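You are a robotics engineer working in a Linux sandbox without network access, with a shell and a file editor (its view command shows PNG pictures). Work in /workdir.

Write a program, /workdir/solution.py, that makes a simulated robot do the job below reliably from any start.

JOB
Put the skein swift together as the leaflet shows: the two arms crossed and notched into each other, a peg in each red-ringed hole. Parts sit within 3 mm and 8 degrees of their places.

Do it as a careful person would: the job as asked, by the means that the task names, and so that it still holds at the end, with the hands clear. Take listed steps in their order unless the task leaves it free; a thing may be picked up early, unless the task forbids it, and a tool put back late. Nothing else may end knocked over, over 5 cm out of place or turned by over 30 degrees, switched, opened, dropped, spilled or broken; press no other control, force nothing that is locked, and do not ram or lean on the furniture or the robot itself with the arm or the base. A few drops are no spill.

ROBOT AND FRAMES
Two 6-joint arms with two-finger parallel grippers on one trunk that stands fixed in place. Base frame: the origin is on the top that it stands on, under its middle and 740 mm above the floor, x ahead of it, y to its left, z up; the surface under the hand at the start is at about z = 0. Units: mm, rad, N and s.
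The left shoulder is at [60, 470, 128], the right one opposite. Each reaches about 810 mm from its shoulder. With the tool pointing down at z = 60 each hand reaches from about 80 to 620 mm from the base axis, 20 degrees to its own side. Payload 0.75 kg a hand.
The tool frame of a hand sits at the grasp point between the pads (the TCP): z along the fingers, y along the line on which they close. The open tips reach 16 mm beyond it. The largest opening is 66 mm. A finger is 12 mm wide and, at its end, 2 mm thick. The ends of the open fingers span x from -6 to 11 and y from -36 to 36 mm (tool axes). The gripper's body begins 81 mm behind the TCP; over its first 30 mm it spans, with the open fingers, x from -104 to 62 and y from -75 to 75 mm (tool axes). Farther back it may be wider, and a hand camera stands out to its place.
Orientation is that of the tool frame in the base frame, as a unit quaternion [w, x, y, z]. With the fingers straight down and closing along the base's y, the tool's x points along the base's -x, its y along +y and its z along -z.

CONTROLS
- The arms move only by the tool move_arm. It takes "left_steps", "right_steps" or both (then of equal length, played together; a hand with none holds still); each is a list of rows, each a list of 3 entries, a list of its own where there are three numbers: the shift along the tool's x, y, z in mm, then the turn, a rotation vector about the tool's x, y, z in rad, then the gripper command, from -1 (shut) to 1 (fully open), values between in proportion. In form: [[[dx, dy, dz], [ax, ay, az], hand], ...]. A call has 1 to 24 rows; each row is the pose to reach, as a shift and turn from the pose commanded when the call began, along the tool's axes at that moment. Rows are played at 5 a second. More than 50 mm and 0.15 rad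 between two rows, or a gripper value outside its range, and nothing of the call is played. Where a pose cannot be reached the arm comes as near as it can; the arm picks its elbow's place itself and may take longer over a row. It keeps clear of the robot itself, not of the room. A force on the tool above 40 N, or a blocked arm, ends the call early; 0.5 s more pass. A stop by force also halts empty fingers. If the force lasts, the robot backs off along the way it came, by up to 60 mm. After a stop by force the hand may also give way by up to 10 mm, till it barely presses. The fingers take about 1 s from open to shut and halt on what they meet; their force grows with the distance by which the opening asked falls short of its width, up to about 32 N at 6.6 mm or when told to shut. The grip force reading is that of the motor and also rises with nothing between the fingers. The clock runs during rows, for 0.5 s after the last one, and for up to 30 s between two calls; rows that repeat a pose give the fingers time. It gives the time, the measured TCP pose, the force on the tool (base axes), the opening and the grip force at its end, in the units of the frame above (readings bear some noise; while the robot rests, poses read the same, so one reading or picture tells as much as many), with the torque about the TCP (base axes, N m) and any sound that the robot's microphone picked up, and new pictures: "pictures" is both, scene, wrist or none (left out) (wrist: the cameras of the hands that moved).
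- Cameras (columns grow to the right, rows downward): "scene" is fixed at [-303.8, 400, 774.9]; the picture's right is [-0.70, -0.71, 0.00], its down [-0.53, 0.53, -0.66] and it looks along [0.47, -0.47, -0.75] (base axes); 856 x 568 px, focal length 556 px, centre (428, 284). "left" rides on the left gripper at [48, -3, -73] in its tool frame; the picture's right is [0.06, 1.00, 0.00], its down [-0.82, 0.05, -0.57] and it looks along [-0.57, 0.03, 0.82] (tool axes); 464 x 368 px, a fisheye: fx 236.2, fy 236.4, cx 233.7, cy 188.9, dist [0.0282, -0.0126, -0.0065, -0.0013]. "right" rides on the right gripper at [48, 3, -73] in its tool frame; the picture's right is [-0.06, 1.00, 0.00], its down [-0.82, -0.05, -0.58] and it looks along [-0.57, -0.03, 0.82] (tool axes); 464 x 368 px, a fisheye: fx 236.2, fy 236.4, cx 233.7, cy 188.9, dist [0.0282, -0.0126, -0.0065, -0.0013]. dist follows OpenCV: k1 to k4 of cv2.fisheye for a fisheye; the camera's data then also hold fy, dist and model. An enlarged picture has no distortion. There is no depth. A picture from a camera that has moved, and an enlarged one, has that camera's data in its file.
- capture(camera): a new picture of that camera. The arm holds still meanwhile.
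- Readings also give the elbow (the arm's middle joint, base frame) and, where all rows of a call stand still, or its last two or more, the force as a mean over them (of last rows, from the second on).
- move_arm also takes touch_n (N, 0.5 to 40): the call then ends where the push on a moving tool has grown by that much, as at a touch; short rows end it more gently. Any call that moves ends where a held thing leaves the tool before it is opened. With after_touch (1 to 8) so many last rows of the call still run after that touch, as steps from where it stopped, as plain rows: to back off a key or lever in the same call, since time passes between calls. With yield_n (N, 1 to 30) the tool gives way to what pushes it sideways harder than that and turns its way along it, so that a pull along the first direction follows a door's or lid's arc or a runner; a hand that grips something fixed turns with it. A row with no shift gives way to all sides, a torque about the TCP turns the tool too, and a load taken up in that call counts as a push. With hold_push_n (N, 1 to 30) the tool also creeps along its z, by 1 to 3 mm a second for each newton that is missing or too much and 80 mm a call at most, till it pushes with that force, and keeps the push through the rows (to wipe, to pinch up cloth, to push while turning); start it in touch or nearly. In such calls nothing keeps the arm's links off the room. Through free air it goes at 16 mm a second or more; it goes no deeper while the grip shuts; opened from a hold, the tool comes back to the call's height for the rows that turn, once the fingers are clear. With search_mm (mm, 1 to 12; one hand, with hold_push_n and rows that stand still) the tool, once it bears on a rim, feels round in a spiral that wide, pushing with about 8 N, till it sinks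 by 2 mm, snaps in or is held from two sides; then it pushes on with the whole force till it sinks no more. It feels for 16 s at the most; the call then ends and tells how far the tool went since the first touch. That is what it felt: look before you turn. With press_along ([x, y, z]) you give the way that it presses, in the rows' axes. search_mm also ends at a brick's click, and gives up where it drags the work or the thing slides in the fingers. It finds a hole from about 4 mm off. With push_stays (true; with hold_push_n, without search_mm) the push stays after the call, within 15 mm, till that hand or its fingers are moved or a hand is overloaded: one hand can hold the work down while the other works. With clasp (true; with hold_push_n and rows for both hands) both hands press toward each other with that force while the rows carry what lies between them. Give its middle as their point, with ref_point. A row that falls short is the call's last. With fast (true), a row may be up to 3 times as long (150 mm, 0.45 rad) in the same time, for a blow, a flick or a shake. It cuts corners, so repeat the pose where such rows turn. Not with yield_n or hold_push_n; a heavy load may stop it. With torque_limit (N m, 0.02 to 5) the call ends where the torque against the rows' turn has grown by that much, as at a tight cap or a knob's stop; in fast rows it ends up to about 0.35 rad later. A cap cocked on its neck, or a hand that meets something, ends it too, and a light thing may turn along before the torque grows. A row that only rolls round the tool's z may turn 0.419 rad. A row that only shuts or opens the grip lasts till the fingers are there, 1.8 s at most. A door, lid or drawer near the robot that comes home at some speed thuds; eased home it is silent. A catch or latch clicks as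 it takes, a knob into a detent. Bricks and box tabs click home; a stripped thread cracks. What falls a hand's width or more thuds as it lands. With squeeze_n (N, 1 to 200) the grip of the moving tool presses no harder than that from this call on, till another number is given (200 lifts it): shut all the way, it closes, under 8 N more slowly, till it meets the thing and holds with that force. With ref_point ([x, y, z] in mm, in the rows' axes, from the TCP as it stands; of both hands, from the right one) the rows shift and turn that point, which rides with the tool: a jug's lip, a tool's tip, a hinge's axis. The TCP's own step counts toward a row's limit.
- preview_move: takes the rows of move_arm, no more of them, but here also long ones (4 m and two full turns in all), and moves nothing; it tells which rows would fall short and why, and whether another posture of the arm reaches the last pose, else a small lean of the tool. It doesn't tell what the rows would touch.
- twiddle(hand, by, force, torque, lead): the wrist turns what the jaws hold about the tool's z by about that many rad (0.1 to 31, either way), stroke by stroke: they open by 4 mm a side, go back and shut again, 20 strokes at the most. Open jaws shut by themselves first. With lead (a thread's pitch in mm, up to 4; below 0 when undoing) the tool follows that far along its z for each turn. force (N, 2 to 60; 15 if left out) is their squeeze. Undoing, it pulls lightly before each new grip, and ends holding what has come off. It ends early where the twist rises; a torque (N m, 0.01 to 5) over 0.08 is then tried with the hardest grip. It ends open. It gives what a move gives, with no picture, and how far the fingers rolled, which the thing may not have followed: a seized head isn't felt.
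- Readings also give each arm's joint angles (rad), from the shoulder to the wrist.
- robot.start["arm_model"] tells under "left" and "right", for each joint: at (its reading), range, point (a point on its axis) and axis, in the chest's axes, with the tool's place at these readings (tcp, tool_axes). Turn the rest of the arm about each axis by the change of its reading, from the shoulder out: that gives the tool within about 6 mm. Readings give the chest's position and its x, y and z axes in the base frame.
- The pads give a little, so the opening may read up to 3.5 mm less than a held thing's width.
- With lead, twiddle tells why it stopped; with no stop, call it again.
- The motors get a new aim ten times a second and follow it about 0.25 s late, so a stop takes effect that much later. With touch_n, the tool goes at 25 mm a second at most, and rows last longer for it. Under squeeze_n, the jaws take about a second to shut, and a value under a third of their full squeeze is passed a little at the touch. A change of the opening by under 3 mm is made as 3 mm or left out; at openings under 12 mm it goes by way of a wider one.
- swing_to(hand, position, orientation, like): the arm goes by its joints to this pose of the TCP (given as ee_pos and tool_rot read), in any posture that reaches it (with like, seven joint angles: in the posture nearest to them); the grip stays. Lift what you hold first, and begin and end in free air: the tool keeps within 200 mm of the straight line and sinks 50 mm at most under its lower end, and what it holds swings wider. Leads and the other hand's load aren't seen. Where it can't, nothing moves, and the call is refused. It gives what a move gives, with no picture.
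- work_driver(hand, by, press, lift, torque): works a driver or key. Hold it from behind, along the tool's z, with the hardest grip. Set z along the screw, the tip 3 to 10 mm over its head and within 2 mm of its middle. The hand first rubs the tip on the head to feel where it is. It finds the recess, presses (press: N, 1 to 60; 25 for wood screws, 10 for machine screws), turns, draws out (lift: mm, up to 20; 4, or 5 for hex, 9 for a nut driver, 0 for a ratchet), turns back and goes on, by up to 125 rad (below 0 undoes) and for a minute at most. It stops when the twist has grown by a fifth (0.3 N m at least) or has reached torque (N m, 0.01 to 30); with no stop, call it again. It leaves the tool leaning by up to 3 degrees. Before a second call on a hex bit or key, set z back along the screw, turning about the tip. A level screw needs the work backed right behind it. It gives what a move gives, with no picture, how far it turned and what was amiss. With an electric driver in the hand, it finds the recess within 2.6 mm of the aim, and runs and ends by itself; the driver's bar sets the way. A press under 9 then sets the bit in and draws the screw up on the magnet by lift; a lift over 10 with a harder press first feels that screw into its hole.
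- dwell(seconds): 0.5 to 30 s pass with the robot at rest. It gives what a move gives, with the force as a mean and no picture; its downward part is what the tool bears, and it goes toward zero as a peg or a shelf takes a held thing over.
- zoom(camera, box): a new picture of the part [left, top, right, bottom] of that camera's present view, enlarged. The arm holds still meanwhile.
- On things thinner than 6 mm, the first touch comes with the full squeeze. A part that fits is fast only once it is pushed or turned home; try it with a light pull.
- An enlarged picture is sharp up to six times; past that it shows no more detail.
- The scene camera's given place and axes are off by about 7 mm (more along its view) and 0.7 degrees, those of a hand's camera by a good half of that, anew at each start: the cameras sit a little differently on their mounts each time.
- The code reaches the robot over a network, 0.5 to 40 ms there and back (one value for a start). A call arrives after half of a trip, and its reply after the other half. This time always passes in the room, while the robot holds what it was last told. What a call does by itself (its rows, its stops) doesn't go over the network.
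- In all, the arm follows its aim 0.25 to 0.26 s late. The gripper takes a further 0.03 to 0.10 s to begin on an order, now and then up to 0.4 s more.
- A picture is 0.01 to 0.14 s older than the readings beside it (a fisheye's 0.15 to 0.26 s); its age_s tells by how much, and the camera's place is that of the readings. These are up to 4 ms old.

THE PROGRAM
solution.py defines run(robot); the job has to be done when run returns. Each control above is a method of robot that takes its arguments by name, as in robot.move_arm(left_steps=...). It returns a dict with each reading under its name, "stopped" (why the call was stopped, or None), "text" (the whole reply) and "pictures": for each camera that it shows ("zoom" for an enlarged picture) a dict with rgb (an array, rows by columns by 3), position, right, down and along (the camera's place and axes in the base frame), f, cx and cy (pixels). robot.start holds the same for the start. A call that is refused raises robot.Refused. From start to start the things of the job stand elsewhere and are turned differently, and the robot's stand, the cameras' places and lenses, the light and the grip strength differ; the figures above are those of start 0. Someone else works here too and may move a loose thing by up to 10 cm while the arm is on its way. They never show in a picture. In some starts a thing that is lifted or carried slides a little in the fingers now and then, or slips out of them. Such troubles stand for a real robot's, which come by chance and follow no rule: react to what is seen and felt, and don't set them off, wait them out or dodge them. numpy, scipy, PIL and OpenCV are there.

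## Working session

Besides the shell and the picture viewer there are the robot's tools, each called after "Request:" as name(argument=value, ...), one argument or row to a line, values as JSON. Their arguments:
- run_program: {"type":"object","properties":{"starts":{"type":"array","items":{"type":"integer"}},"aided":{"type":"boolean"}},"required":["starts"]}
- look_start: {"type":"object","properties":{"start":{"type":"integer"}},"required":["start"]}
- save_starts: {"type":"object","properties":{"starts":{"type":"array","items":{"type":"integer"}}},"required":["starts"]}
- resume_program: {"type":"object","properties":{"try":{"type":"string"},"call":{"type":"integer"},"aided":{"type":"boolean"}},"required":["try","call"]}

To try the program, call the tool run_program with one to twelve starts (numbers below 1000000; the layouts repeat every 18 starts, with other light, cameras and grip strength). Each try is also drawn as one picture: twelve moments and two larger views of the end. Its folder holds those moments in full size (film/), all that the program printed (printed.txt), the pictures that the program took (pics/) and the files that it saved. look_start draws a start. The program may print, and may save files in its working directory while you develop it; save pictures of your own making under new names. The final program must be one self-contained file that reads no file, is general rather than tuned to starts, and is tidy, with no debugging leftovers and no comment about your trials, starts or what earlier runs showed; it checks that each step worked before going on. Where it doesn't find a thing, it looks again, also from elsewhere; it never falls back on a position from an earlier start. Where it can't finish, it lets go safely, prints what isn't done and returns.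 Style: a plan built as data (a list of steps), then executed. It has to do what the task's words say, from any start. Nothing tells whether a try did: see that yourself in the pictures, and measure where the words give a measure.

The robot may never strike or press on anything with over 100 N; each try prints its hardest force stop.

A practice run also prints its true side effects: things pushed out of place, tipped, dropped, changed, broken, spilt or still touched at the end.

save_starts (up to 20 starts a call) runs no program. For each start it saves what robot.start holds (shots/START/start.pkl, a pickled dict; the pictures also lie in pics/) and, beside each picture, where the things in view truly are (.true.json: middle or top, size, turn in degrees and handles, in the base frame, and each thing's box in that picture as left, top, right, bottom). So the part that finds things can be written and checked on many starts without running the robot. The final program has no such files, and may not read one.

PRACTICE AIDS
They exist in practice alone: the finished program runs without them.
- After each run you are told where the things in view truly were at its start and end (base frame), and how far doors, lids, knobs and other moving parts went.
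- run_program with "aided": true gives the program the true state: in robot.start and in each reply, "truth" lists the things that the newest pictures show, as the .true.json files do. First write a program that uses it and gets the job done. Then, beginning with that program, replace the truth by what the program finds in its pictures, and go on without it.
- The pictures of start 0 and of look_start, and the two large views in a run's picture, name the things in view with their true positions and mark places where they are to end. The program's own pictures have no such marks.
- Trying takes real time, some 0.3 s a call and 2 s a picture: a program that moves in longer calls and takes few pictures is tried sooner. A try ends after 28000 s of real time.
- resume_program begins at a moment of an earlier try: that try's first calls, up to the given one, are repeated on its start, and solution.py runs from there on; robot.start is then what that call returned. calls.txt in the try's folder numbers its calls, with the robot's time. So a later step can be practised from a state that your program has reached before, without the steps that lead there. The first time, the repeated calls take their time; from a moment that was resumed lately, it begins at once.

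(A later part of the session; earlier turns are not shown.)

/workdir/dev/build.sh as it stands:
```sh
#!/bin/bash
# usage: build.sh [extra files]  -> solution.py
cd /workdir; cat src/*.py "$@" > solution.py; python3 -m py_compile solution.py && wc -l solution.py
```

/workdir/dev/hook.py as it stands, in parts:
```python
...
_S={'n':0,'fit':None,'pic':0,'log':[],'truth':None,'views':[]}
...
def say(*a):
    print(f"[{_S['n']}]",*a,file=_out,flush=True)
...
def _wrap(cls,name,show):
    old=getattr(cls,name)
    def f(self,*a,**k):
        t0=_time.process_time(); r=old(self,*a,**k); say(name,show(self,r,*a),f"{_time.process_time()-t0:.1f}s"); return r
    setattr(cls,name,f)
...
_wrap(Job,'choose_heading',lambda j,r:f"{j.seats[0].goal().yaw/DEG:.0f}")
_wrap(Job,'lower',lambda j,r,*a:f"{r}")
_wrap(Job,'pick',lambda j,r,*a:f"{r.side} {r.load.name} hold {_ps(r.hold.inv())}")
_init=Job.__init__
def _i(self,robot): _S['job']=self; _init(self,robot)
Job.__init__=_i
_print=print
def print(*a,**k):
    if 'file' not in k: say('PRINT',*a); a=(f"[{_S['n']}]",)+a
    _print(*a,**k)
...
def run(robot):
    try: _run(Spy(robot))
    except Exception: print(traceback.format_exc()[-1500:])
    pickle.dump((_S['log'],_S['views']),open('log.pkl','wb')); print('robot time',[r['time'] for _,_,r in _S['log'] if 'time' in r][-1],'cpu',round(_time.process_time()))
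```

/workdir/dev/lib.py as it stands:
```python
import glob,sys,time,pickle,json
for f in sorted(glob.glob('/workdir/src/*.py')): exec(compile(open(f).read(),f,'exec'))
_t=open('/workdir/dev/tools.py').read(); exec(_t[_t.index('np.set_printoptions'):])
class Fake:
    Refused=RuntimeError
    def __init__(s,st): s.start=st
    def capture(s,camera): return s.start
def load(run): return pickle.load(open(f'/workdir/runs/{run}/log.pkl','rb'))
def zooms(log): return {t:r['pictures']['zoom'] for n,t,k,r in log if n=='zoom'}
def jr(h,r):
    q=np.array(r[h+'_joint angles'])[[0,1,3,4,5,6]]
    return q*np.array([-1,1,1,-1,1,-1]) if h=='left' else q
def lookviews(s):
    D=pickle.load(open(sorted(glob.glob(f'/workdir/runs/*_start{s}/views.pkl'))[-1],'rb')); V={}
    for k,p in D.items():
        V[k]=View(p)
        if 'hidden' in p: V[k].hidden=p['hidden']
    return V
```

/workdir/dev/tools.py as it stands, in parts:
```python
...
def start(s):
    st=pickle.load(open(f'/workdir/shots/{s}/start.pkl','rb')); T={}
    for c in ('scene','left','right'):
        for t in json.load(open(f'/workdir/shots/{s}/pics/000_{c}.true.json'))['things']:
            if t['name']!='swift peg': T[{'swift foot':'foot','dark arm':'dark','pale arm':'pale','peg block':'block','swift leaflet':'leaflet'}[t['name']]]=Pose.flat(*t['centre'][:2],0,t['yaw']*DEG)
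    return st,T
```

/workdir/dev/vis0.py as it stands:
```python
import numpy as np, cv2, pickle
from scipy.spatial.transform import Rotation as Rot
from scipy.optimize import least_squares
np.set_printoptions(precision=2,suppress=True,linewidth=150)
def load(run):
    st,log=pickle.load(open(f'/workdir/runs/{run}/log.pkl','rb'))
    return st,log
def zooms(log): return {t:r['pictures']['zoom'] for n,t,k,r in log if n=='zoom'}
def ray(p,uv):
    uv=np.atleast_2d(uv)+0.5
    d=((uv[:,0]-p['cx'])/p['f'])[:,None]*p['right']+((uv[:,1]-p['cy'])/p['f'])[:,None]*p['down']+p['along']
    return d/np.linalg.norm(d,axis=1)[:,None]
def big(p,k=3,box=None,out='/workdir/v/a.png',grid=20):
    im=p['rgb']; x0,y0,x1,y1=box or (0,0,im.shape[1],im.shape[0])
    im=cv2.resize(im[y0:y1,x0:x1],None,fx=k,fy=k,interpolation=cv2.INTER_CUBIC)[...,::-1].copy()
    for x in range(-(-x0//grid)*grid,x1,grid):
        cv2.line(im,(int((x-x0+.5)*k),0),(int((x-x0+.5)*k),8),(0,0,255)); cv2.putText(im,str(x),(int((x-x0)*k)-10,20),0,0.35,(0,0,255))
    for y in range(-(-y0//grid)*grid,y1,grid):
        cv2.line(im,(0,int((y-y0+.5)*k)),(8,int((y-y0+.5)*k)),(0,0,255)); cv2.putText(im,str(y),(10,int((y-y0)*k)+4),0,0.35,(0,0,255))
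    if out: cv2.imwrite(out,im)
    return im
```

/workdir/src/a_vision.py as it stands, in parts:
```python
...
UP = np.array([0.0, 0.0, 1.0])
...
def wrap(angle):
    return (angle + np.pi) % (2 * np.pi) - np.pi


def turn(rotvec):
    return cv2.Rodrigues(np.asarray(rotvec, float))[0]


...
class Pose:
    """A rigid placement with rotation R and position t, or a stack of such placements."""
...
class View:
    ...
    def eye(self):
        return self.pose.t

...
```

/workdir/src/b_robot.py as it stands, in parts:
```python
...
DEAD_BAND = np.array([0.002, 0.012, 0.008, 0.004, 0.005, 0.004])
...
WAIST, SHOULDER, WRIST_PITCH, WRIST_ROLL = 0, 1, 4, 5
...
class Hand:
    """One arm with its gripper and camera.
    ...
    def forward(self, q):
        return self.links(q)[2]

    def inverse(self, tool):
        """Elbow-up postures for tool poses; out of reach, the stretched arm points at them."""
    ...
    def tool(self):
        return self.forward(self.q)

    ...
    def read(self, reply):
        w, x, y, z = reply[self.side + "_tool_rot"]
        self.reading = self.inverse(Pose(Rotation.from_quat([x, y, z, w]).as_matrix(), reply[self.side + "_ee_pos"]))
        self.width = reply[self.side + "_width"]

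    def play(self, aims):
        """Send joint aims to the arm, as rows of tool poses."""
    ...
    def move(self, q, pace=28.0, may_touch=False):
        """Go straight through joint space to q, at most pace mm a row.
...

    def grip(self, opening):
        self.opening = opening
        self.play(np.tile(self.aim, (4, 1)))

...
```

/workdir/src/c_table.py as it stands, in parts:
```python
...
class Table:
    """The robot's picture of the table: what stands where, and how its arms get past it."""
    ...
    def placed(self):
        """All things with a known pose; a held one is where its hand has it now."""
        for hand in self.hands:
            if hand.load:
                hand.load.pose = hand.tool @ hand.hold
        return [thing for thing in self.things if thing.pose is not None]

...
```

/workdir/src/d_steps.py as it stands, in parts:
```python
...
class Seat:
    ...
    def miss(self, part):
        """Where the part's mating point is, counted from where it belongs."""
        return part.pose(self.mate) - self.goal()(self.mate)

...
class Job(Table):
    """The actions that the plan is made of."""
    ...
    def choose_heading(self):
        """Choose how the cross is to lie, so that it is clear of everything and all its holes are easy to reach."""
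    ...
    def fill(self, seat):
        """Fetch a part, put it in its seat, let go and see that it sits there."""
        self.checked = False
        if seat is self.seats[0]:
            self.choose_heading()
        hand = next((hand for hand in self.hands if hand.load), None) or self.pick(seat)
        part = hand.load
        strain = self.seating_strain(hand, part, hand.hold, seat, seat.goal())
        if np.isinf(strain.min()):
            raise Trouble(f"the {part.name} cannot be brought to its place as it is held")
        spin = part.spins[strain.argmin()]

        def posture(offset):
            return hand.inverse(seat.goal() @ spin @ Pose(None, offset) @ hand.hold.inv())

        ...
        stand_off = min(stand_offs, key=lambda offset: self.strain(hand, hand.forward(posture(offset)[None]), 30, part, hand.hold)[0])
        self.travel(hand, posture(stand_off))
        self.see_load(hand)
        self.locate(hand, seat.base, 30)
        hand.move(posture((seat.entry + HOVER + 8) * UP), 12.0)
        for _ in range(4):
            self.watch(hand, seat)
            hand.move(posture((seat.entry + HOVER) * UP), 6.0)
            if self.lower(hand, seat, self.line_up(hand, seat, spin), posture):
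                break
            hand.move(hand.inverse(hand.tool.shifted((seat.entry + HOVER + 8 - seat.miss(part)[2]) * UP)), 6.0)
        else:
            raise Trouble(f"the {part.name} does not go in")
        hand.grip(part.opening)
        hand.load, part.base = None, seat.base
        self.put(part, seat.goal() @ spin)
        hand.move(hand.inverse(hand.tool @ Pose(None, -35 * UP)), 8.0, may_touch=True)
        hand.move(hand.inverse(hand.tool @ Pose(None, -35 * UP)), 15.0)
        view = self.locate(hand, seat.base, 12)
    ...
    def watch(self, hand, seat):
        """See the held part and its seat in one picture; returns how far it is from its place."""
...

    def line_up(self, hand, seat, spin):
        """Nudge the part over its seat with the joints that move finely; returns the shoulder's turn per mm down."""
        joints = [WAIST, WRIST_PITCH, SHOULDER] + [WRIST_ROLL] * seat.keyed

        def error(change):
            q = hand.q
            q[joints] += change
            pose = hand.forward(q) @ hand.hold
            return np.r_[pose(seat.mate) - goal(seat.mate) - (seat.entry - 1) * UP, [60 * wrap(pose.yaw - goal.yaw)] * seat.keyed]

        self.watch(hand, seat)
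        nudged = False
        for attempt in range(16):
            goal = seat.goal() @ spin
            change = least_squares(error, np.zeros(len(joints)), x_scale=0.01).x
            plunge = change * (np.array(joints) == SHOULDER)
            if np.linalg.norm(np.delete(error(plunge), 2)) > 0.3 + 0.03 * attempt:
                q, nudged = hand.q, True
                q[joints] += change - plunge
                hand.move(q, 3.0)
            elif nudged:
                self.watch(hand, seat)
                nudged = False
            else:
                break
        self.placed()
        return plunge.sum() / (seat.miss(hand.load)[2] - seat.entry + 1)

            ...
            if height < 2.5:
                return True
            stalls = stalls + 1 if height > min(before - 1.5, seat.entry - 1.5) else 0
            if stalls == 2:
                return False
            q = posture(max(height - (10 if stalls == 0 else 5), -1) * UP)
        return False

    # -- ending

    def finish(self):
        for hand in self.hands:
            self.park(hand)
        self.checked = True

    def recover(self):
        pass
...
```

View /workdir/v/a.png

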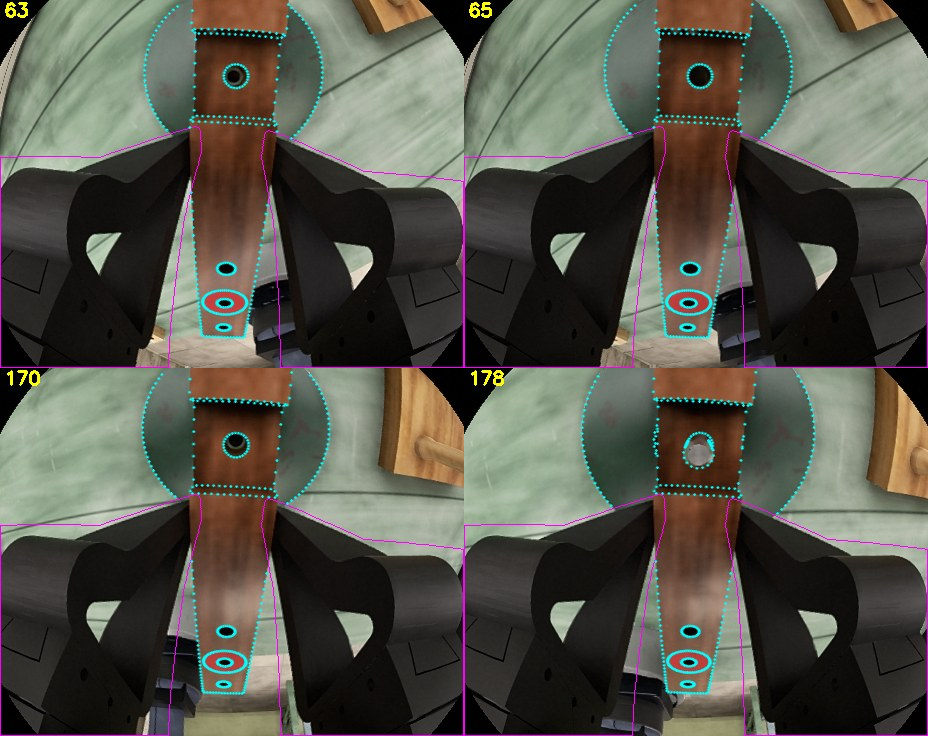

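```bash
cd /workdir && cat shots/0/pics/000_scene.true.json | head -c 2500; echo; grep -E "MISS|lower|spot foot" runs/011_start0/debug.txt | cut -c1-150 | head -40; cat dev/tools.py | head -60
```

```text
{"time_s": 0.0, "things": [{"name": "swift foot", "centre": [199.0, -78.0, 38.0], "size": [132.0, 132.0, 76.0], "yaw": -97.0, "tilt": 0, "foot_top_z": [0.0, 76.0], "box": [385, 245, 454, 301]}, {"name": "dark arm", "centre": [116.0, 156.0, 10.0], "size": [320.0, 30.0, 20.0], "yaw": 0.0, "tilt": 0, "foot_top_z": [0.0, 20.0], "box": [285, 308, 427, 448]}, {"name": "pale arm", "centre": [122.0, 259.0, 10.0], "size": [320.0, 30.0, 20.0], "yaw": 9.0, "tilt": 0, "foot_top_z": [0.0, 20.0], "box": [220, 349, 384, 481]}, {"name": "swift peg", "centre": [197.0, -217.0, 54.0], "size": [22.0, 22.0, 85.0], "yaw": -93.0, "tilt": 0, "foot_top_z": [11.0, 96.0], "box": [466, 200, 479, 233]}, {"name": "swift peg", "centre": [267.0, -220.0, 54.0], "size": [22.0, 22.0, 85.0], "yaw": -93.0, "tilt": 0, "foot_top_z": [11.0, 96.0], "box": [442, 183, 453, 215]}, {"name": "swift peg", "centre": [194.0, -277.0, 54.0], "size": [22.0, 22.0, 85.0], "yaw": -93.0, "tilt": 0, "foot_top_z": [11.0, 96.0], "box": [488, 187, 501, 220]}, {"name": "swift peg", "centre": [264.0, -280.0, 54.0], "size": [22.0, 22.0, 85.0], "yaw": -93.0, "tilt": 0, "foot_top_z": [11.0, 96.0], "box": [463, 170, 475, 203]}, {"name": "swift leaflet", "centre": [476.0, 14.0, 133.0], "size": [420.0, 193.0, 265.0], "yaw": -72.0, "tilt": 0, "foot_top_z": [0.0, 265.0], "box": [148, 58, 387, 314]}, {"name": "peg block", "centre": [230.0, -248.0, 12.0], "size": [110.0, 120.0, 24.0], "yaw": -93.0, "tilt": 0, "foot_top_z": [0.0, 24.0], "box": [430, 191, 509, 251]}]}
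[8]   spot foot ok s0.90 n144 e3.64 [208.  -77.2   0.3] yaw1.4 ax[ 0.1 -0. ] d[-4.6 12.6  3.9] 0.2s
[12]   spot foot ok s0.91 n146 e2.53 [207.2 -78.7   0.1] yaw0.5 ax[-0.   0.3] d[-0.8 -1.5 -0.2] 0.2s
[14]   spot foot ok s0.74 n206 e0.64 [207.3 -77.1   1.5] yaw0.3 ax[-0.7 -0.6] d[0.2 1.6 1.4] 0.2s
[16]   spot foot ok s0.87 n194 e0.45 [206.4 -76.9   0.8] yaw0.2 ax[-0.2 -0.6] d[-0.9  0.2 -0.7] 0.2s
[20]   spot foot ok s0.84 n230 e0.40 [218.3 -76.2  -0.4] yaw0.2 ax[-1.4  0.4] d[11.9  0.7 -1.3] 0.2s
[23]   spot foot ok s0.85 n255 e0.30 [212.5 -74.2  -1.3] yaw0.5 ax[-0.3  0.5] d[-5.8  2.  -0.8] 0.3s
[39]   spot foot ok s0.83 n101 e1.45 [209.7 -74.9  -1. ] yaw0.6 ax[0.  0.7] d[-2.8 -0.8  0.2] 0.2s
[41] watch MISS [-1.3  1.6 45.2] yaw -0.2 tilt [ 0.  -0.1] 0.2s
[43] watch MISS [-0.6 -0.2 39.5] yaw 0.0 tilt [ 0.  -0.2] 0.2s
[45] watch MISS [ 0.9 -1.5 37.4] yaw 0.2 tilt [-0.   0.3] 0.2s
[47] watch MISS [ 0.7  0.4 36.4] yaw 0.3 tilt [ 0.1 -0.1] 0.2s
[49] watch MISS [ 1.7  0.  36.8] yaw 0.3 tilt [-0.1 -0. ] 0.2s
[51] watch MISS [ 0.2 -0.9 36.9] yaw 0.3 tilt [-0.1  0.2] 0.2s
[53] watch MISS [-0.1 -1.5 33.6] yaw 0.3 tilt [-0.1  0.1] 0.2s
[55] watch MISS [-0.1 -1.6 33.7] yaw 0.3 tilt [0.2 0.5] 0.2s
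[55] lower False 0.3s
[57] watch MISS [-0.1 -1.4 41.8] yaw 0.5 tilt [0.3 0.2] 0.2s
[59] watch MISS [ 0.1 -0.7 40.9] yaw -0.3 tilt [0.  0.2] 0.2s
[61] watch MISS [ 0.2  0.5 34.3] yaw -0.4 tilt [-0.  -0.3] 0.2s
[63] watch MISS [-0.3  0.2 29.3] yaw -0.1 tilt [0.  0.1] 0.2s
[65] watch MISS [-0.5 -0.5 23.9] yaw -0.3 tilt [-0.1  0.7] 0.2s
[67] watch MISS [-0.2 -0.8 18.6] yaw -0.4 tilt [-0.1  0.8] 0.2s
[69] watch MISS [ 0.1 -0.6 15.5] yaw -0.1 tilt [-0.1  0.8] 0.1s
[71] watch MISS [-0.1 -0.1 10.6] yaw -0.0 tilt [-0.1  1. ] 0.2s
[73] watch MISS [-0.  -0.4  7.4] yaw -0.0 tilt [-0.1  0.8] 0.2s
[75] watch MISS [-0.  -0.9  6.9] yaw 0.1 tilt [-0.   0.9] 0.2s
[77] watch MISS [-0.2 -0.7  6.8] yaw -0.2 tilt [-0.1  0.8] 0.2s
[77] lower False 1.5s
[79] watch MISS [-0.3  1.2 46. ] yaw -0.1 tilt [0.1 0.9] 0.2s
[81] watch MISS [ 0.3  0.2 46.5] yaw -0.2 tilt [-0.   0.7] 0.2s
[83] watch MISS [ 0.5 -3.1 47.4] yaw -0.2 tilt [-0.3  1.3] 0.2s
[85] watch MISS [ 0.4 -2.6 47.2] yaw -0.2 tilt [-0.3  1.2] 0.2s
[87] watch MISS [ 0.1 -2.3 47.1] yaw -0.2 tilt [-0.2  1.1] 0.2s
[89] watch MISS [ 0.2 -1.6 46.9] yaw -0.1 tilt [-0.2  1. ] 0.1s
[91] watch MISS [-0.1 -0.7 31.3] yaw -0.1 tilt [ 0.2 -0.5] 0.1s
[93] watch MISS [ 0.  -0.8 27.5] yaw 0.6 tilt [-0.2  0.6] 0.2s
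[95] watch MISS [ 0.2 -1.1 20.9] yaw 0.6 tilt [0.1 0.5] 0.2s
[97] watch MISS [ 0.  -1.  14.6] yaw 0.8 tilt [-0.5  1. ] 0.2s
[99] watch MISS [-0.1 -1.1  4.6] yaw 0.1 tilt [0.2 0.3] 0.2s
[101] watch MISS [ 0.  -1.1  2.7] yaw 0.5 tilt [0.  0.4] 0.2s
import sys,time; sys.path[:0]=['/workdir/dev','/workdir/src']
from vis0 import load,zooms,big,least_squares,pickle
from a_vision import *
np.set_printoptions(precision=2,suppress=True,linewidth=170)
def draw(view,items,k=1,label=None):
    im=cv2.resize(view.rgb,None,fx=k,fy=k,interpolation=cv2.INTER_CUBIC)[...,::-1].copy()
    h=cv2.resize(view.hidden,None,fx=k,fy=k,interpolation=cv2.INTER_NEAREST)
    cv2.drawContours(im,cv2.findContours(h,cv2.RETR_LIST,cv2.CHAIN_APPROX_SIMPLE)[0],-1,(255,0,255))
    for shape,pose in items:
        _,px,_=contour(view,shape,pose)
        for u,v in px: cv2.circle(im,(int(((u+.5)*k-.5)*16),int(((v+.5)*k-.5)*16)),10,(255,255,0),-1,cv2.LINE_AA,4)
    if label: cv2.putText(im,label,(4,14),0,0.5,(0,255,255),1)
    return im
def sheet(ims,cols=4,out='/workdir/v/a.png'):
    w=max(i.shape[1] for i in ims); h=max(i.shape[0] for i in ims)
    W=np.zeros((h*((len(ims)+cols-1)//cols),w*min(cols,len(ims)),3),np.uint8)
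    for k,i in enumerate(ims): W[k//cols*h:k//cols*h+i.shape[0],k%cols*w:k%cols*w+i.shape[1]]=i
    cv2.imwrite(out,W)
def darkmask(v,th=20):
    m=(cv2.GaussianBlur(v.lab[...,0],(0,0),1)<th)&(np.hypot(v.lab[...,1],v.lab[...,2])<6); m=cv2.morphologyEx(m.astype(np.uint8),cv2.MORPH_OPEN,np.ones((7,7),np.uint8))
    v.hidden=cv2.dilate(m,np.ones((9,9),np.uint8))
import json
def start(s):
    st=pickle.load(open(f'/workdir/shots/{s}/start.pkl','rb')); T={}
    for c in ('scene','left','right'):
        for t in json.load(open(f'/workdir/shots/{s}/pics/000_{c}.true.json'))['things']:
            if t['name']!='swift peg': T[{'swift foot':'foot','dark arm':'dark','pale arm':'pale','peg block':'block','swift leaflet':'leaflet'}[t['name']]]=Pose.flat(*t['centre'][:2],0,t['yaw']*DEG)
    return st,T
```

```bash
cd /workdir && sed -n 60,70p runs/012_start0/calls.txt | cut -c1-250; python3 - <<'E'
import pickle
log,views=pickle.load(open('runs/012_start0/log.pkl','rb'))
print(log[63][2]['text'])
print(log[62][2].keys())
E
```

```text
60 109.3 s move_arm
61 109.4 s capture
62 110.9 s move_arm
63 111.0 s capture
64 113.3 s move_arm
65 113.3 s capture
66 115.1 s move_arm
67 115.1 s capture
68 117.0 s move_arm
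69 117.1 s capture
70 118.6 s move_arm
time: 113.3
left_ee_pos: [173.0, -55.3, 95.9]
left_tool_rot: [0.027, 0.949, -0.311, 0.032]
left_ft_force: [-0.5, 1.4, 3.6]
left_ft_torque: [0.27, -0.03, 0.02]
left_width: 29.7
left_grip_force: 31.3
left_joint angles: [1.37, 0.628, 0.0, 1.08, -0.031, 1.354, -2.4]
left_elbow: [105.0, 250.2, 335.9]
right_ee_pos: [334.4, -463.6, 355.6]
right_tool_rot: [-0.039, 0.016, 0.999, 0.015]
right_ft_force: [1.7, -0.1, -5.1]
right_ft_torque: [-0.11, -0.26, -0.03]
right_width: 66.0
right_grip_force: 0.1
right_joint angles: [0.002, -0.145, 0.0, 1.3, 0.033, 2.065, 0.049]
right_elbow: [75.0, -470.1, 433.0]
left joints allow a turn about the tool's z of: [0.524, -5.411]
chest position: [0.1, -0.1, 127.9]
chest axes: [[1.0, 0.0, 0.0], [0.0, 1.0, 0.0], [0.0, 0.0, 1.0]]
dict_keys(['stopped', 'text', 'taken'])
```

```bash
cd /workdir && cat dev/k2.py; cat > dev/k3.py <<'E'
exec(open('/workdir/dev/lib.py').read())
run,side,a,b=sys.argv[1],sys.argv[2],int(sys.argv[3]),int(sys.argv[4])
log,views=load(run); st,_=start(int(run.split('start')[1])%18)
h=Hand(Fake(st),side); aim=h.forward(h.reading); prev=None
np.set_printoptions(precision=1,suppress=True,linewidth=200)
for i,(n,k,r) in enumerate(log,1):
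    if n=='move_arm' and side+'_steps' in k:
        t,w,_=k[side+'_steps'][-1]; aim=aim@Pose(turn(w),t); qa=h.inverse(aim); h.read(r); j=jr(side,r)
        if prev is not None and a<=i<=b: print(i,len(k[side+'_steps']),'daim',(qa-prev[0])*1e3,'djoint',(j-prev[1])*1e3,'dread',(h.reading-prev[2])*1e3,'lag',(qa-h.reading)*1e3)
        prev=qa,j,h.reading
E
python3 dev/k3.py 012_start0 left 38 70
```

```text
exec(open('/workdir/dev/lib.py').read())
np.set_printoptions(precision=1)
def chain(run,side):
    L=pickle.load(open(f'runs/{run}/log.pkl','rb')); L=L[0] if isinstance(L,tuple) else L; s=int(run.split('start')[1])
    st,T=start(s%18); h=Hand(Fake(st),side); c0=h.forward(h.reading); rel=Pose(); out=[]
    for i,(n,k,r) in enumerate(L):
        if n=='move_arm' and side+'_steps' in k:
            row=k[side+'_steps'][-1]; rel=rel@Pose(turn(row[1]),row[0]); before=h.reading; h.read(r)
            out.append((i+1,rel.R,rel.t,h.reading,h.reading-before,h.width))
            if r['stopped']: break
    n,R,t,q,mv,w=map(np.array,zip(*out)); return h,c0,n,Pose(R,t),q,mv,w
for run,side in [a.split(':') for a in sys.argv[1:]]:
    h,c0,n,rel,q,mv,w=chain(run,side); sel=np.abs(mv)>0.012
    def lag(x): return (h.inverse(c0@Pose(turn(x[:3]),x[3:6])@rel)-q)*1e3
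    def res(x): return ((lag(x)-np.sign(mv)*x[6:12])*sel).ravel()
    x=least_squares(res,np.r_[np.zeros(6),DEAD_BAND*1e3],x_scale=[.01]*3+[1]*9,loss='soft_l1',f_scale=2).x
    C=c0@Pose(turn(x[:3]),x[3:6]); print(run,side,'E rot',x[:3]*1e3,'t',x[3:6],'band',x[6:],'cmd0',C.t,rotvec_of(C.R@np.diag([-1.,1,-1]))*1e3,'read0',c0.t,rotvec_of(c0.R@np.diag([-1.,1,-1]))*1e3)
    r=res(x).reshape(-1,6); print(' rms',np.sqrt((r**2).sum(0)/sel.sum(0)))
    if len(sys.argv)==2:
        for a,b,c,d,e in zip(n,lag(x),mv,q,w): print(a,b.round(0),'mv',(c*1e3).round(0),'q1 %.2f'%d[1],'L' if 10<e<35 else '')
38 8 daim [ -84.1  116.6 -212.9   13.4   81.5  -81.3] djoint [ -86.  122. -204.   18.   84.  -77.] dread [ -87.1  121.6 -204.6   18.8   83.9  -78.1] lag [ 0.1  3.3 -4.3 -1.8 -3.4  4.6]
40 5 daim [  5.5   3.   36.5   1.3 -24.7   5.1] djoint [  2.   3.  31.   1. -30.   7.] dread [  2.6   5.1  30.3   2.2 -27.7   5.2] lag [ 3.   1.2  2.  -2.7 -0.4  4.6]
42 4 daim [  1.3   0.    0.    0.  -12.6   0. ] djoint [ 2.  0.  0.  2. -5.  0.] dread [ 0.5  0.4  0.6  1.7 -6.5  1.5] lag [ 3.9  0.8  1.4 -4.4 -6.6  3. ]
43 4 daim [ 0. -0.  0. -0.  1.  0.] djoint [ 0.  0.  0.  0. -2.  0.] dread [ 0.9 -0.6  0.7 -1.  -2.2  1.6] lag [ 3.   1.4  0.6 -3.4 -3.4  1.4]
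44 4 daim [ 0.   0.  -0.  -0.  -0.9  0. ] djoint [0. 0. 0. 0. 0. 0.] dread [ 0.   0.1  0.2  0.  -0.3 -0. ] lag [ 3.   1.3  0.4 -3.4 -3.9  1.5]
45 4 daim [-0.  -0.   0.   0.  -0.6 -0. ] djoint [0. 0. 0. 0. 0. 0.] dread [-0.   0.3 -0.9 -0.   0.6  0. ] lag [ 3.1  1.   1.3 -3.3 -5.1  1.4]
46 3 daim [0. 0. 0. 0. 0. 0.] djoint [0. 0. 0. 0. 0. 0.] dread [ 0.   0.1  0.2  0.  -0.3 -0. ] lag [ 3.1  0.9  1.  -3.4 -4.8  1.5]
47 3 daim [0. 0. 0. 0. 0. 0.] djoint [0. 0. 0. 0. 0. 0.] dread [0. 0. 0. 0. 0. 0.] lag [ 3.1  0.9  1.  -3.4 -4.8  1.5]
49 6 daim [ 0.  15.6  0.   0.   0.   0. ] djoint [-2.  7.  0.  2. -5. -2.] dread [-1.8  4.5  2.5  3.4 -5.9 -3.4] lag [ 4.9 12.  -1.5 -6.7  1.1  4.8]
51 5 daim [  0.    0.   24.6  -1.4 -26.5 -10.7] djoint [ -2.   0.   9.   0. -11. -14.] dread [ -1.4   0.6   8.1   2.4 -10.5 -13.9] lag [  6.3  11.3  15.  -10.5 -14.8   8.1]
53 6 daim [  0.  -33.6 -55.2  -0.9  54.9   5.6] djoint [  4.   0. -30.  -2.  37.   7.] dread [  2.4   1.7 -33.   -4.5  38.9   7.3] lag [  3.9 -24.   -7.1  -6.9   1.2   6.4]
55 7 daim [ 24.9  71.  -92.1 -74.  101.   63.1] djoint [ 24.  40. -90. -73.  99.  63.] dread [ 25.4  41.2 -90.7 -74.4 100.5  61.1] lag [ 3.4  5.8 -8.6 -6.5  1.7  8.3]
57 4 daim [  0.    0.    0.   -0.  -14.4   0. ] djoint [ 0.  4. -6.  0.  0. -2.] dread [ 0.3  0.8 -0.2 -0.2 -5.1  0.2] lag [ 3.1  5.  -8.4 -6.3 -7.5  8.1]
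58 4 daim [-0.  0.  0.  0. 12.  0.] djoint [0. 0. 0. 0. 0. 0.] dread [0. 0. 0. 0. 0. 0.] lag [ 3.1  5.  -8.4 -6.3  4.5  8.1]
59 4 daim [0.  0.  0.  0.  1.6 0. ] djoint [0. 0. 0. 0. 0. 0.] dread [0. 0. 0. 0. 0. 0.] lag [ 3.1  5.  -8.4 -6.3  6.1  8.1]
60 4 daim [ 0.  -0.   0.   0.   1.6  0. ] djoint [0. 0. 0. 0. 2. 0.] dread [-0.1  2.  -3.4  0.2  5.9 -0. ] lag [ 3.3  3.  -5.  -6.5  1.8  8.1]
62 4 daim [ 0.   0.  -0.  -0.  -3.2  0. ] djoint [0. 0. 0. 0. 2. 0.] dread [-0.6 -1.3  2.   1.7 -1.7  1. ] lag [ 3.9  4.2 -7.  -8.3  0.3  7.1]
64 8 daim [ 0.  24.2 -0.  -0.   0.   0. ] djoint [ 2. 17.  0. -4. -4.  4.] dread [ 2.3 16.7 -1.6 -5.8 -0.6  3. ] lag [ 1.6 11.8 -5.3 -2.5  0.8  4.1]
66 5 daim [  0.  -38.2  46.    3.5 -45.2  -7.3] djoint [ -2. -19.  35.   2. -38.  -7.] dread [ -1.7 -18.1  34.7   5.  -37.2  -8. ] lag [ 3.3 -8.3  6.  -4.  -7.2  4.8]
68 6 daim [  0.  -19.9 -45.9  -6.6  47.9   7.1] djoint [  2.  -7. -24.  -2.  37.   7.] dread [  0.5  -6.  -25.3  -2.1  36.6   6.4] lag [  2.8 -22.3 -14.6  -8.5   4.2   5.5]
70 4 daim [ 0.  33.7  0.4 -0.  -2.   0. ] djoint [-2.  2.  0. -3.  0.  0.] dread [-0.4  1.3 -0.1 -4.4 -1.  -1.6] lag [  3.2  10.1 -14.1  -4.    3.2   7. ]
```

```bash
cd /workdir && python3 - <<'E'
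import re
p='src/b_robot.py'; s=open(p).read()
s=s.replace('''    def grip(self, opening):''','''    def stir(self, q, point, radius):
        """Circle a point that rides on the tool round where posture q has it, while the other joints keep their push."""
        joints, centre = [WAIST, WRIST_PITCH], self.aim.copy()
        centre[joints] = (q - self.offsets + self.lags.mean(0))[joints]
        levers = np.linalg.norm(self.forward(q + 1e-3 * np.eye(6)[joints])(point[None])[:, 0] - self.forward(q)(point), axis=1) / 1e-3
        angles = np.arange(11) * np.pi / 4
        aims = np.tile(centre, (len(angles) + 2, 1))
        aims[:-2, joints] += np.c_[np.cos(angles), np.sin(angles)] * (radius / levers + DEAD_BAND[joints])
        self.play(aims)

    def grip(self, opening):''')
open(p,'w').write(s)

p='src/d_steps.py'; s=open(p).read()
a=s.index('    def line_up('); b=s.index('    # -- ending')
s=s[:a]+'''    def onto_seat(self, hand, seat, spin):
        """The posture that has the part right at the mouth of its seat, changing only the shoulder and the fine joints."""
        joints, goal = [WAIST, WRIST_PITCH, SHOULDER] + [WRIST_ROLL] * seat.keyed, seat.goal() @ spin

        def error(angles):
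            q[joints] = angles
            pose = hand.forward(q) @ hand.hold
            return np.r_[pose(seat.mate) - goal(seat.mate) - (seat.entry - 1) * UP, [60 * wrap(pose.yaw - goal.yaw)] * seat.keyed]

        q = hand.q
        q[joints] = least_squares(error, q[joints], x_scale=0.01).x
        return q

    def line_up(self, hand, seat, spin):
        """Nudge the hovering part sideways until a turn of the shoulder alone would bring it down into its seat."""
        for _ in range(2):
            self.watch(hand, seat)
            for nudges in range(4):
                q = self.onto_seat(hand, seat, spin)
                q[SHOULDER] = hand.q[SHOULDER]
                if np.linalg.norm(((hand.forward(q) @ hand.hold)(seat.mate) - (hand.tool @ hand.hold)(seat.mate))[:2]) < 0.5:
                    break
                hand.move(q, 3.0)
            if nudges == 0:
                break

    def enter(self, hand, seat, spin):
        """Set the part on the mouth of its seat with a light push and stir it there until it sinks in."""
        q = hand.q
        reach = np.linalg.norm((hand.tool.t - hand.shoulder)[:2])
        q[SHOULDER] = self.onto_seat(hand, seat, spin)[SHOULDER] + 4.0 / reach
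        hand.move(q, 3.0, may_touch=True)
        for radius in (0.5, 1.2, 2.0, 3.0, 4.0, None):
            height = self.watch(hand, seat)[2] - seat.entry
            if height < -2.2 or radius is None:
                return height < -2.2
            hand.stir(self.onto_seat(hand, seat, spin), hand.hold(seat.mate), radius)

    def lower(self, hand, seat, posture):
        """Bring the part down in its seat, bit by bit; False if it gets stuck on the way."""
        self.placed()
        height, stalls = seat.miss(hand.load)[2], 0
        while height > 2.0 and stalls < 3:
            q = posture(max(height - 10, -2 - stalls) * UP)
            hand.move(q, 3.0, may_touch=True)
            if stalls:
                hand.stir(q, hand.hold(seat.mate), 1.0)
            before, height = height, self.watch(hand, seat)[2]
            stalls += height > before - 1.5
        return height <= 2.0

'''+s[b:]
s=s.replace('''            if self.lower(hand, seat, self.line_up(hand, seat, spin), posture):
                break''','''            self.line_up(hand, seat, spin)
            if self.enter(hand, seat, spin) and self.lower(hand, seat, posture):
                break''')
s=s.replace('''        if seat is self.seats[0]:
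            self.choose_heading()''','''        if seat is self.seats[0] and not any(hand.load for hand in self.hands):
            self.choose_heading()''')
open(p,'w').write(s)

p='dev/hook.py'; s=open(p).read()
s=s.replace("_wrap(Job,'lower',lambda j,r,*a:f\"{r}\")","_wrap(Job,'lower',lambda j,r,*a:f\"{r}\")\n_wrap(Job,'enter',lambda j,r,*a:f\"{r}\")\n_wrap(Hand,'stir',lambda h,r,q,p,rad:f\"{rad} tcp {h.tool.t} F {_S['log'][-1][2][h.side+'_ft_force']}\")")
a=s.index('_init=Job.__init__'); b=s.index('_print=print')
s=s[:a]+'''def _enc(j,v):
    if isinstance(v,Pose): return ('P!',v.R,v.t)
    for tag,L in (('T!',j.things),('S!',j.seats),('H!',j.hands)):
        for i,x in enumerate(L):
            if v is x: return (tag,i)
    if isinstance(v,(list,tuple)): return type(v)(_enc(j,x) for x in v)
    if isinstance(v,dict): return {k:_enc(j,x) for k,x in v.items()}
    return v
def _dec(j,v):
    if isinstance(v,tuple) and v and isinstance(v[0],str) and v[0].endswith('!'):
        return Pose(v[1],v[2]) if v[0]=='P!' else {'T!':j.things,'S!':j.seats,'H!':j.hands}[v[0]][v[1]]
    if isinstance(v,(list,tuple)): return type(v)(_dec(j,x) for x in v)
    if isinstance(v,dict): return {k:_dec(j,x) for k,x in v.items()}
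    return v
_SKIP={'robot','lens','shape','hands','things','seats','pegs','foot','block','leaflet','dark','pale','fixtures','chance','parts','mate','entry','stand_off','keyed','name','tone','frame'}
def _key(r): return (r['time'],tuple(r['left_ee_pos']),tuple(r['right_ee_pos']))
def checkpoint(j):
    if not _S['log'] or 'time' not in _S['log'][-1][2]: return
    state=[{k:_enc(j,v) for k,v in o.__dict__.items() if k not in _SKIP} for o in [j]+j.hands+j.things+j.seats]
    _S.setdefault('cks',{})[_key(_S['log'][-1][2])]=(_S['n'],state); say('CHECKPOINT')
    pickle.dump((_S['start'],_S['cks']),open('ck.pkl','wb'))
_init=Job.__init__
def _i(self,robot):
    import glob
    _S['job']=self; _S['start']=robot.start; state=None
    if robot.start['time']>0:
        for f in sorted(glob.glob('/workdir/runs/*/ck.pkl'))[::-1]:
            st,cks=pickle.load(open(f,'rb'))
            if _key(robot.start) in cks: _S['n'],state=cks[_key(robot.start)]; _S['start']=robot.start=st; break
        assert state,'no checkpoint'
    _init(self,robot)
    for o,d in zip([self]+self.hands+self.things+self.seats,state or []):
        for k,v in d.items(): setattr(o,k,_dec(self,v))
Job.__init__=_i
_travel=Table.travel
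def _tr(self,hand,q):
    if self.surveyed: checkpoint(self)
    _travel(self,hand,q)
Table.travel=_tr
'''+s[b:]
s=s.replace("    pickle.dump((_S['log'],_S['views'])","    checkpoint(_S['job']); pickle.dump((_S['log'],_S['views'])")
open(p,'w').write(s)
E
dev/build.sh dev/hook.py
```

```text
1505 solution.py
```

Request:
run_program(
  starts=[0,1,3],
)

```text
start 0: the program ran to its end; ended at 471 s after 307 calls; force stops 0; side effects: none; picture: runs/013_start0/film.png
truly, at the start (base frame, mm): swift foot middle [199.0, -78.0, 38.0], turned -97.0 degrees; dark arm middle [116.0, 156.0, 10.0], turned 0.0 degrees; pale arm middle [122.0, 259.0, 10.0], turned 9.0 degrees; swift peg middle [197.0, -217.0, 54.0], turned -93.0 degrees; swift peg middle [267.0, -220.0, 54.0], turned -93.0 degrees; swift peg middle [194.0, -277.0, 54.0], turned -93.0 degrees; swift peg middle [264.0, -280.0, 54.0], turned -93.0 degrees; swift leaflet middle [476.0, 14.0, 133.0], turned -72.0 degrees; peg block middle [230.0, -248.0, 12.0], turned -93.0 degrees
truly, at the end (base frame, mm): swift foot middle [199.0, -78.0, 38.0], turned -97.0 degrees; dark arm middle [199.0, -78.0, 52.0], turned 143.0 degrees; pale arm middle [199.0, -77.0, 52.0], turned 53.0 degrees; swift peg middle [107.0, -9.0, 92.0], turned -70.0 degrees; swift peg middle [130.0, -169.0, 92.0], turned -82.0 degrees; swift peg middle [269.0, 15.0, 91.0], turned -82.0 degrees; swift peg middle [291.0, -147.0, 92.0], turned -80.0 degrees; peg block middle [232.0, -248.0, 12.0], turned -92.0 degrees; swift leaflet middle [476.0, 14.0, 133.0], turned -72.0 degrees
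[191] put a peg in ringed hole 2: the dark arm is nowhere to be seen
[307] put a peg in ringed hole 4: the pale arm was not where it had been
[307] put a peg in ringed hole 4: no hand can bring a part to the pale arm
[307] Not done: put a peg in ringed hole 4; take the hands away and check the swift
[307] robot time 470.5 cpu 45

start 1: the program ran to its end; ended at 451 s after 303 calls; force stops 0; side effects: none; picture: runs/013_start1/film.png
truly, at the start (base frame, mm): swift foot middle [182.0, -50.0, 38.0], turned -104.0 degrees; dark arm middle [175.0, 104.0, 10.0], turned -6.0 degrees; pale arm middle [196.0, 242.0, 10.0], turned -20.0 degrees; swift peg middle [211.0, -318.0, 54.0], turned -60.0 degrees; swift peg middle [271.0, -283.0, 54.0], turned -60.0 degrees; swift peg middle [241.0, -370.0, 54.0], turned -60.0 degrees; swift peg middle [301.0, -335.0, 54.0], turned -60.0 degrees; peg block middle [256.0, -327.0, 12.0], turned -60.0 degrees; swift leaflet middle [494.0, 29.0, 133.0], turned -97.0 degrees
truly, at the end (base frame, mm): swift foot middle [182.0, -50.0, 38.0], turned -104.0 degrees; dark arm middle [182.0, -50.0, 52.0], turned 37.0 degrees; pale arm middle [182.0, -50.0, 52.0], turned 127.0 degrees; swift peg middle [251.0, -142.0, 91.0], turned -98.0 degrees; swift peg middle [273.0, 20.0, 92.0], turned -38.0 degrees; swift peg middle [112.0, 41.0, 92.0], turned 68.0 degrees; swift peg middle [90.0, -120.0, 92.0], turned -26.0 degrees; peg block middle [258.0, -325.0, 12.0], turned -61.0 degrees; swift leaflet middle [494.0, 29.0, 133.0], turned -97.0 degrees
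[270] put a peg in ringed hole 4: the pale arm is nowhere to be seen
[303] put a peg in ringed hole 4: the pale arm was not where it had been
[303] Not done: put a peg in ringed hole 4; take the hands away and check the swift
[303] robot time 450.6 cpu 44

start 3: the program ran to its end; ended at 303 s after 184 calls; force stops 0; side effects: none; picture: runs/013_start3/film.png
truly, at the start (base frame, mm): swift foot middle [182.0, -39.0, 38.0], turned -77.0 degrees; dark arm middle [251.0, 135.0, 10.0], turned -23.0 degrees; pale arm middle [145.0, 289.0, 10.0], turned -12.0 degrees; swift peg middle [70.0, -261.0, 54.0], turned -62.0 degrees; swift peg middle [132.0, -228.0, 54.0], turned -62.0 degrees; swift peg middle [98.0, -314.0, 54.0], turned -62.0 degrees; swift peg middle [160.0, -281.0, 54.0], turned -62.0 degrees; swift leaflet middle [465.0, -185.0, 133.0], turned -95.0 degrees; peg block middle [115.0, -271.0, 12.0], turned -62.0 degrees
truly, at the end (base frame, mm): swift foot middle [182.0, -39.0, 38.0], turned -77.0 degrees; dark arm middle [182.0, -39.0, 52.0], turned -66.0 degrees; pale arm middle [182.0, -39.0, 52.0], turned 24.0 degrees; swift peg middle [70.0, -261.0, 54.0], turned -62.0 degrees; swift peg middle [136.0, 67.0, 92.0], turned -66.0 degrees; swift peg middle [98.0, -314.0, 54.0], turned -62.0 degrees; swift peg middle [160.0, -281.0, 54.0], turned -62.0 degrees; swift leaflet middle [465.0, -185.0, 133.0], turned -95.0 degrees; peg block middle [115.0, -271.0, 12.0], turned -62.0 degrees
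[155] put a peg in ringed hole 1: the dark arm was not where it had been
[184] put a peg in ringed hole 1: the peg 2 is nowhere to be seen
[184] Not done: put a peg in ringed hole 1; put a peg in ringed hole 2; put a peg in ringed hole 3; put a peg in ringed hole 4; take the hands away and check the swift
[184] robot time 303.1 cpu 32
```

```bash
cd /workdir && grep -E "MISS|lower|enter|stir|PRINT|STOP|SOUND|FAIL|pick|grip" runs/013_start0/debug.txt | sed 's/ [0-9.]*s$//' | cut -c1-130
```

```text
[29] grip left (0.0,) width 29.7
[31] pick left dark arm hold [34.9 -0.2 18.8] yaw179.9 ax[-12.3   0.4]
[38] watch MISS [ 0.1  0.9 46.6] yaw 0.2 tilt [0.5 0.1]
[40] watch MISS [-1.2  1.9 36.6] yaw -0.1 tilt [ 0.1 -0.5]
[42] watch MISS [-0.  -0.9 35.6] yaw -0.1 tilt [-0.   0.2]
[45] watch MISS [-0.4  0.9 33. ] yaw -0.2 tilt [ 0.  -0.3]
[46] stir 0.5 tcp [181.7 -52.6  87.7] F [-0.1, 6.9, -2.6]
[47] watch MISS [-0.2  0.2 25.8] yaw 0.2 tilt [ 0.1 -0.6]
[47] enter True
[49] watch MISS [-0.3  0.8 15. ] yaw 0.2 tilt [ 0. -0.]
[51] watch MISS [-0.3  0.1  4.4] yaw -0.0 tilt [-0.1 -0. ]
[53] watch MISS [-0.2 -0.7  0.8] yaw 0.2 tilt [-0.5  0.4]
[53] lower True
[54] grip left (48.0,) width 47.7
[67] grip left (0.0,) width 29.7
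[69] pick left pale arm hold [34.1 -0.1 20.1] yaw179.6 ax[-12.3  -0.2]
[76] watch MISS [-0.2  1.  37. ] yaw -0.1 tilt [ 0.  -0.4]
[78] watch MISS [ 0.4 -0.1 29. ] yaw -0.0 tilt [ 0.  -0.5]
[80] watch MISS [-0.2  0.9 17.6] yaw 0.1 tilt [ 0.5 -1.1]
[80] enter True
[82] watch MISS [0.7 1.  2.9] yaw 0.1 tilt [ 0.1 -0.4]
[84] watch MISS [ 0.2  0.9 -1.3] yaw 0.2 tilt [-0.2 -0.1]
[84] lower True
[85] grip left (48.0,) width 47.7
[99] grip right (0.0,) width 18.8
[101] pick right peg 1 hold [ 2.8 -0.  76.2] yaw-179.7 ax[20.2  0.2]
[108] watch MISS [-0.1 -2.5 27.2] yaw 89.9 tilt [0.  0.1]
[110] watch MISS [-0.6  0.8 19.5] yaw 89.9 tilt [0.  0.1]
[114] watch MISS [ 1.1  0.6 17.9] yaw 90.0 tilt [-0.1  0.2]
[119] watch MISS [ 0.4 -0.4 12.1] yaw 89.7 tilt [0.5 0.9]
[120] stir 0.5 tcp [ 303.6 -148.4  134.7] F [-2.4, -2.6, 0.4]
[121] watch MISS [-0.5 -0.3  6.8] yaw -89.8 tilt [0.4 1.5]
[121] enter True
[123] watch MISS [-0.3 -0.   1. ] yaw -89.5 tilt [-0.   0.5]
[123] lower True
[124] grip right (42.0,) width 41.9
[136] grip right (0.0,) width 18.9
[138] pick right peg 4 hold [ 3.4 -0.2 77.5] yaw179.4 ax[20.6  0.1]
[145] watch MISS [ 3.1 -1.7 26.5] yaw -60.1 tilt [-0.2  0.3]
[147] watch MISS [ 0.8 -0.7 18.5] yaw -60.1 tilt [-0.1  0.3]
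[152] watch MISS [ 1.3 -1.  15.6] yaw -60.1 tilt [0.2 0.4]
[158] watch MISS [-0.1 -0.7  6.4] yaw -60.6 tilt [0.3 1.5]
[158] enter True
[160] watch MISS [0.3 0.1 0.5] yaw -61.1 tilt [0.  0.1]
[160] lower True
[161] grip right (42.0,) width 41.9
[164]   spot dark arm FAIL s0.81 n143 e0.47  
[165]   search dark arm FAIL   
[166]   search dark arm FAIL s0.94 n109 e6.95  
[170]   search dark arm FAIL   
[173]   search dark arm FAIL s0.88 n248 e2.38  
[176]   search dark arm FAIL   
[179]   search dark arm FAIL s0.86 n143 e5.62  
[182]   search dark arm FAIL s0.91 n172 e2.84  
[185]   search dark arm FAIL s0.77 n135 e5.54  
[188]   search dark arm FAIL   
[191]   search dark arm FAIL s0.79 n127 e8.77  
[191] PRINT put a peg in ringed hole 2: the dark arm is nowhere to be seen
[198] grip right (0.0,) width 19.1
[200] pick right peg 4 hold [ 4.1 -0.1 78.4] yaw-179.6 ax[28.9 -0.3]
[207] watch MISS [ 1.3  0.1 28.1] yaw -59.9 tilt [-0.3  0.2]
[209] watch MISS [-1.4 -0.9 19.8] yaw -60.4 tilt [0.4 0.1]
[214] watch MISS [ 0.9 -0.2 16.6] yaw -60.8 tilt [0.7 0.1]
[219] watch MISS [ 0.8 -0.4 12.1] yaw -61.0 tilt [0.8 0.8]
[220] stir 0.5 tcp [120.   -5.2 135.4] F [-0.5, 2.1, 2.1]
[221] watch MISS [ 0.2 -0.5  5.5] yaw -60.9 tilt [0.9 1.3]
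[221] enter True
[223] watch MISS [0.7 0.2 0.6] yaw -59.7 tilt [-0.4 -0.3]
[223] lower True
[224] grip right (42.0,) width 42.0
[235] grip right (0.0,) width 18.4
[237] pick right peg 3 hold [ 4.  -0.4 76.7] yaw177.7 ax[20.4  2.1]
[244] watch MISS [-0.5 -1.9 26.9] yaw 15.1 tilt [-0.1  0.2]
[246] watch MISS [-0.7 -1.5 18.5] yaw 15.2 tilt [0.  0.8]
[251] watch MISS [-0.7  0.9 17. ] yaw 14.8 tilt [0.1 0.3]
[254] watch MISS [-0.4 -0.6  7.1] yaw 15.0 tilt [0.6 2. ]
[254] enter True
[256] watch MISS [ 0.2 -0.1  0.6] yaw 14.9 tilt [ 0. -0.]
[256] lower True
[257] grip right (42.0,) width 42.4
[267] grip right (0.0,) width 18.8
[269] pick right peg 2 hold [ 3.5 -0.3 77.1] yaw179.6 ax[21.1  1.1]
[276] watch MISS [ 0.6 -1.  27.2] yaw 15.2 tilt [0.3 0.2]
[278] watch MISS [ 1.2  0.4 19.4] yaw 15.2 tilt [-0.   0.1]
[281] watch MISS [ 0.6  0.2 17.6] yaw 15.1 tilt [-0.1  0.3]
[283] watch MISS [-1.4 -1.4 12.7] yaw 15.9 tilt [0.3 1. ]
[284] stir 0.5 tcp [281.1  14.1 134.6] F [-3.8, -7.8, -0.9]
[285] watch MISS [-0.8 -0.5  6.8] yaw 15.8 tilt [0.2 0.9]
[285] enter True
[287] watch MISS [-0.4 -0.2  0.4] yaw 14.9 tilt [0.1 0.3]
[287] lower True
[288] grip right (42.0,) width 41.5
[291]   spot pale arm FAIL s0.73 n215 e1.21  
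[292]   search pale arm FAIL   
[293]   search pale arm FAIL   
[298]   search pale arm FAIL   
[301]   search pale arm FAIL   
[304]   search pale arm FAIL   
[307] PRINT put a peg in ringed hole 4: the pale arm was not where it had been
[307] PRINT put a peg in ringed hole 4: no hand can bring a part to the pale arm
[307] PRINT Not done: put a peg in ringed hole 4; take the hands away and check the swift
[307] PRINT robot time 470.5 cpu 45
```

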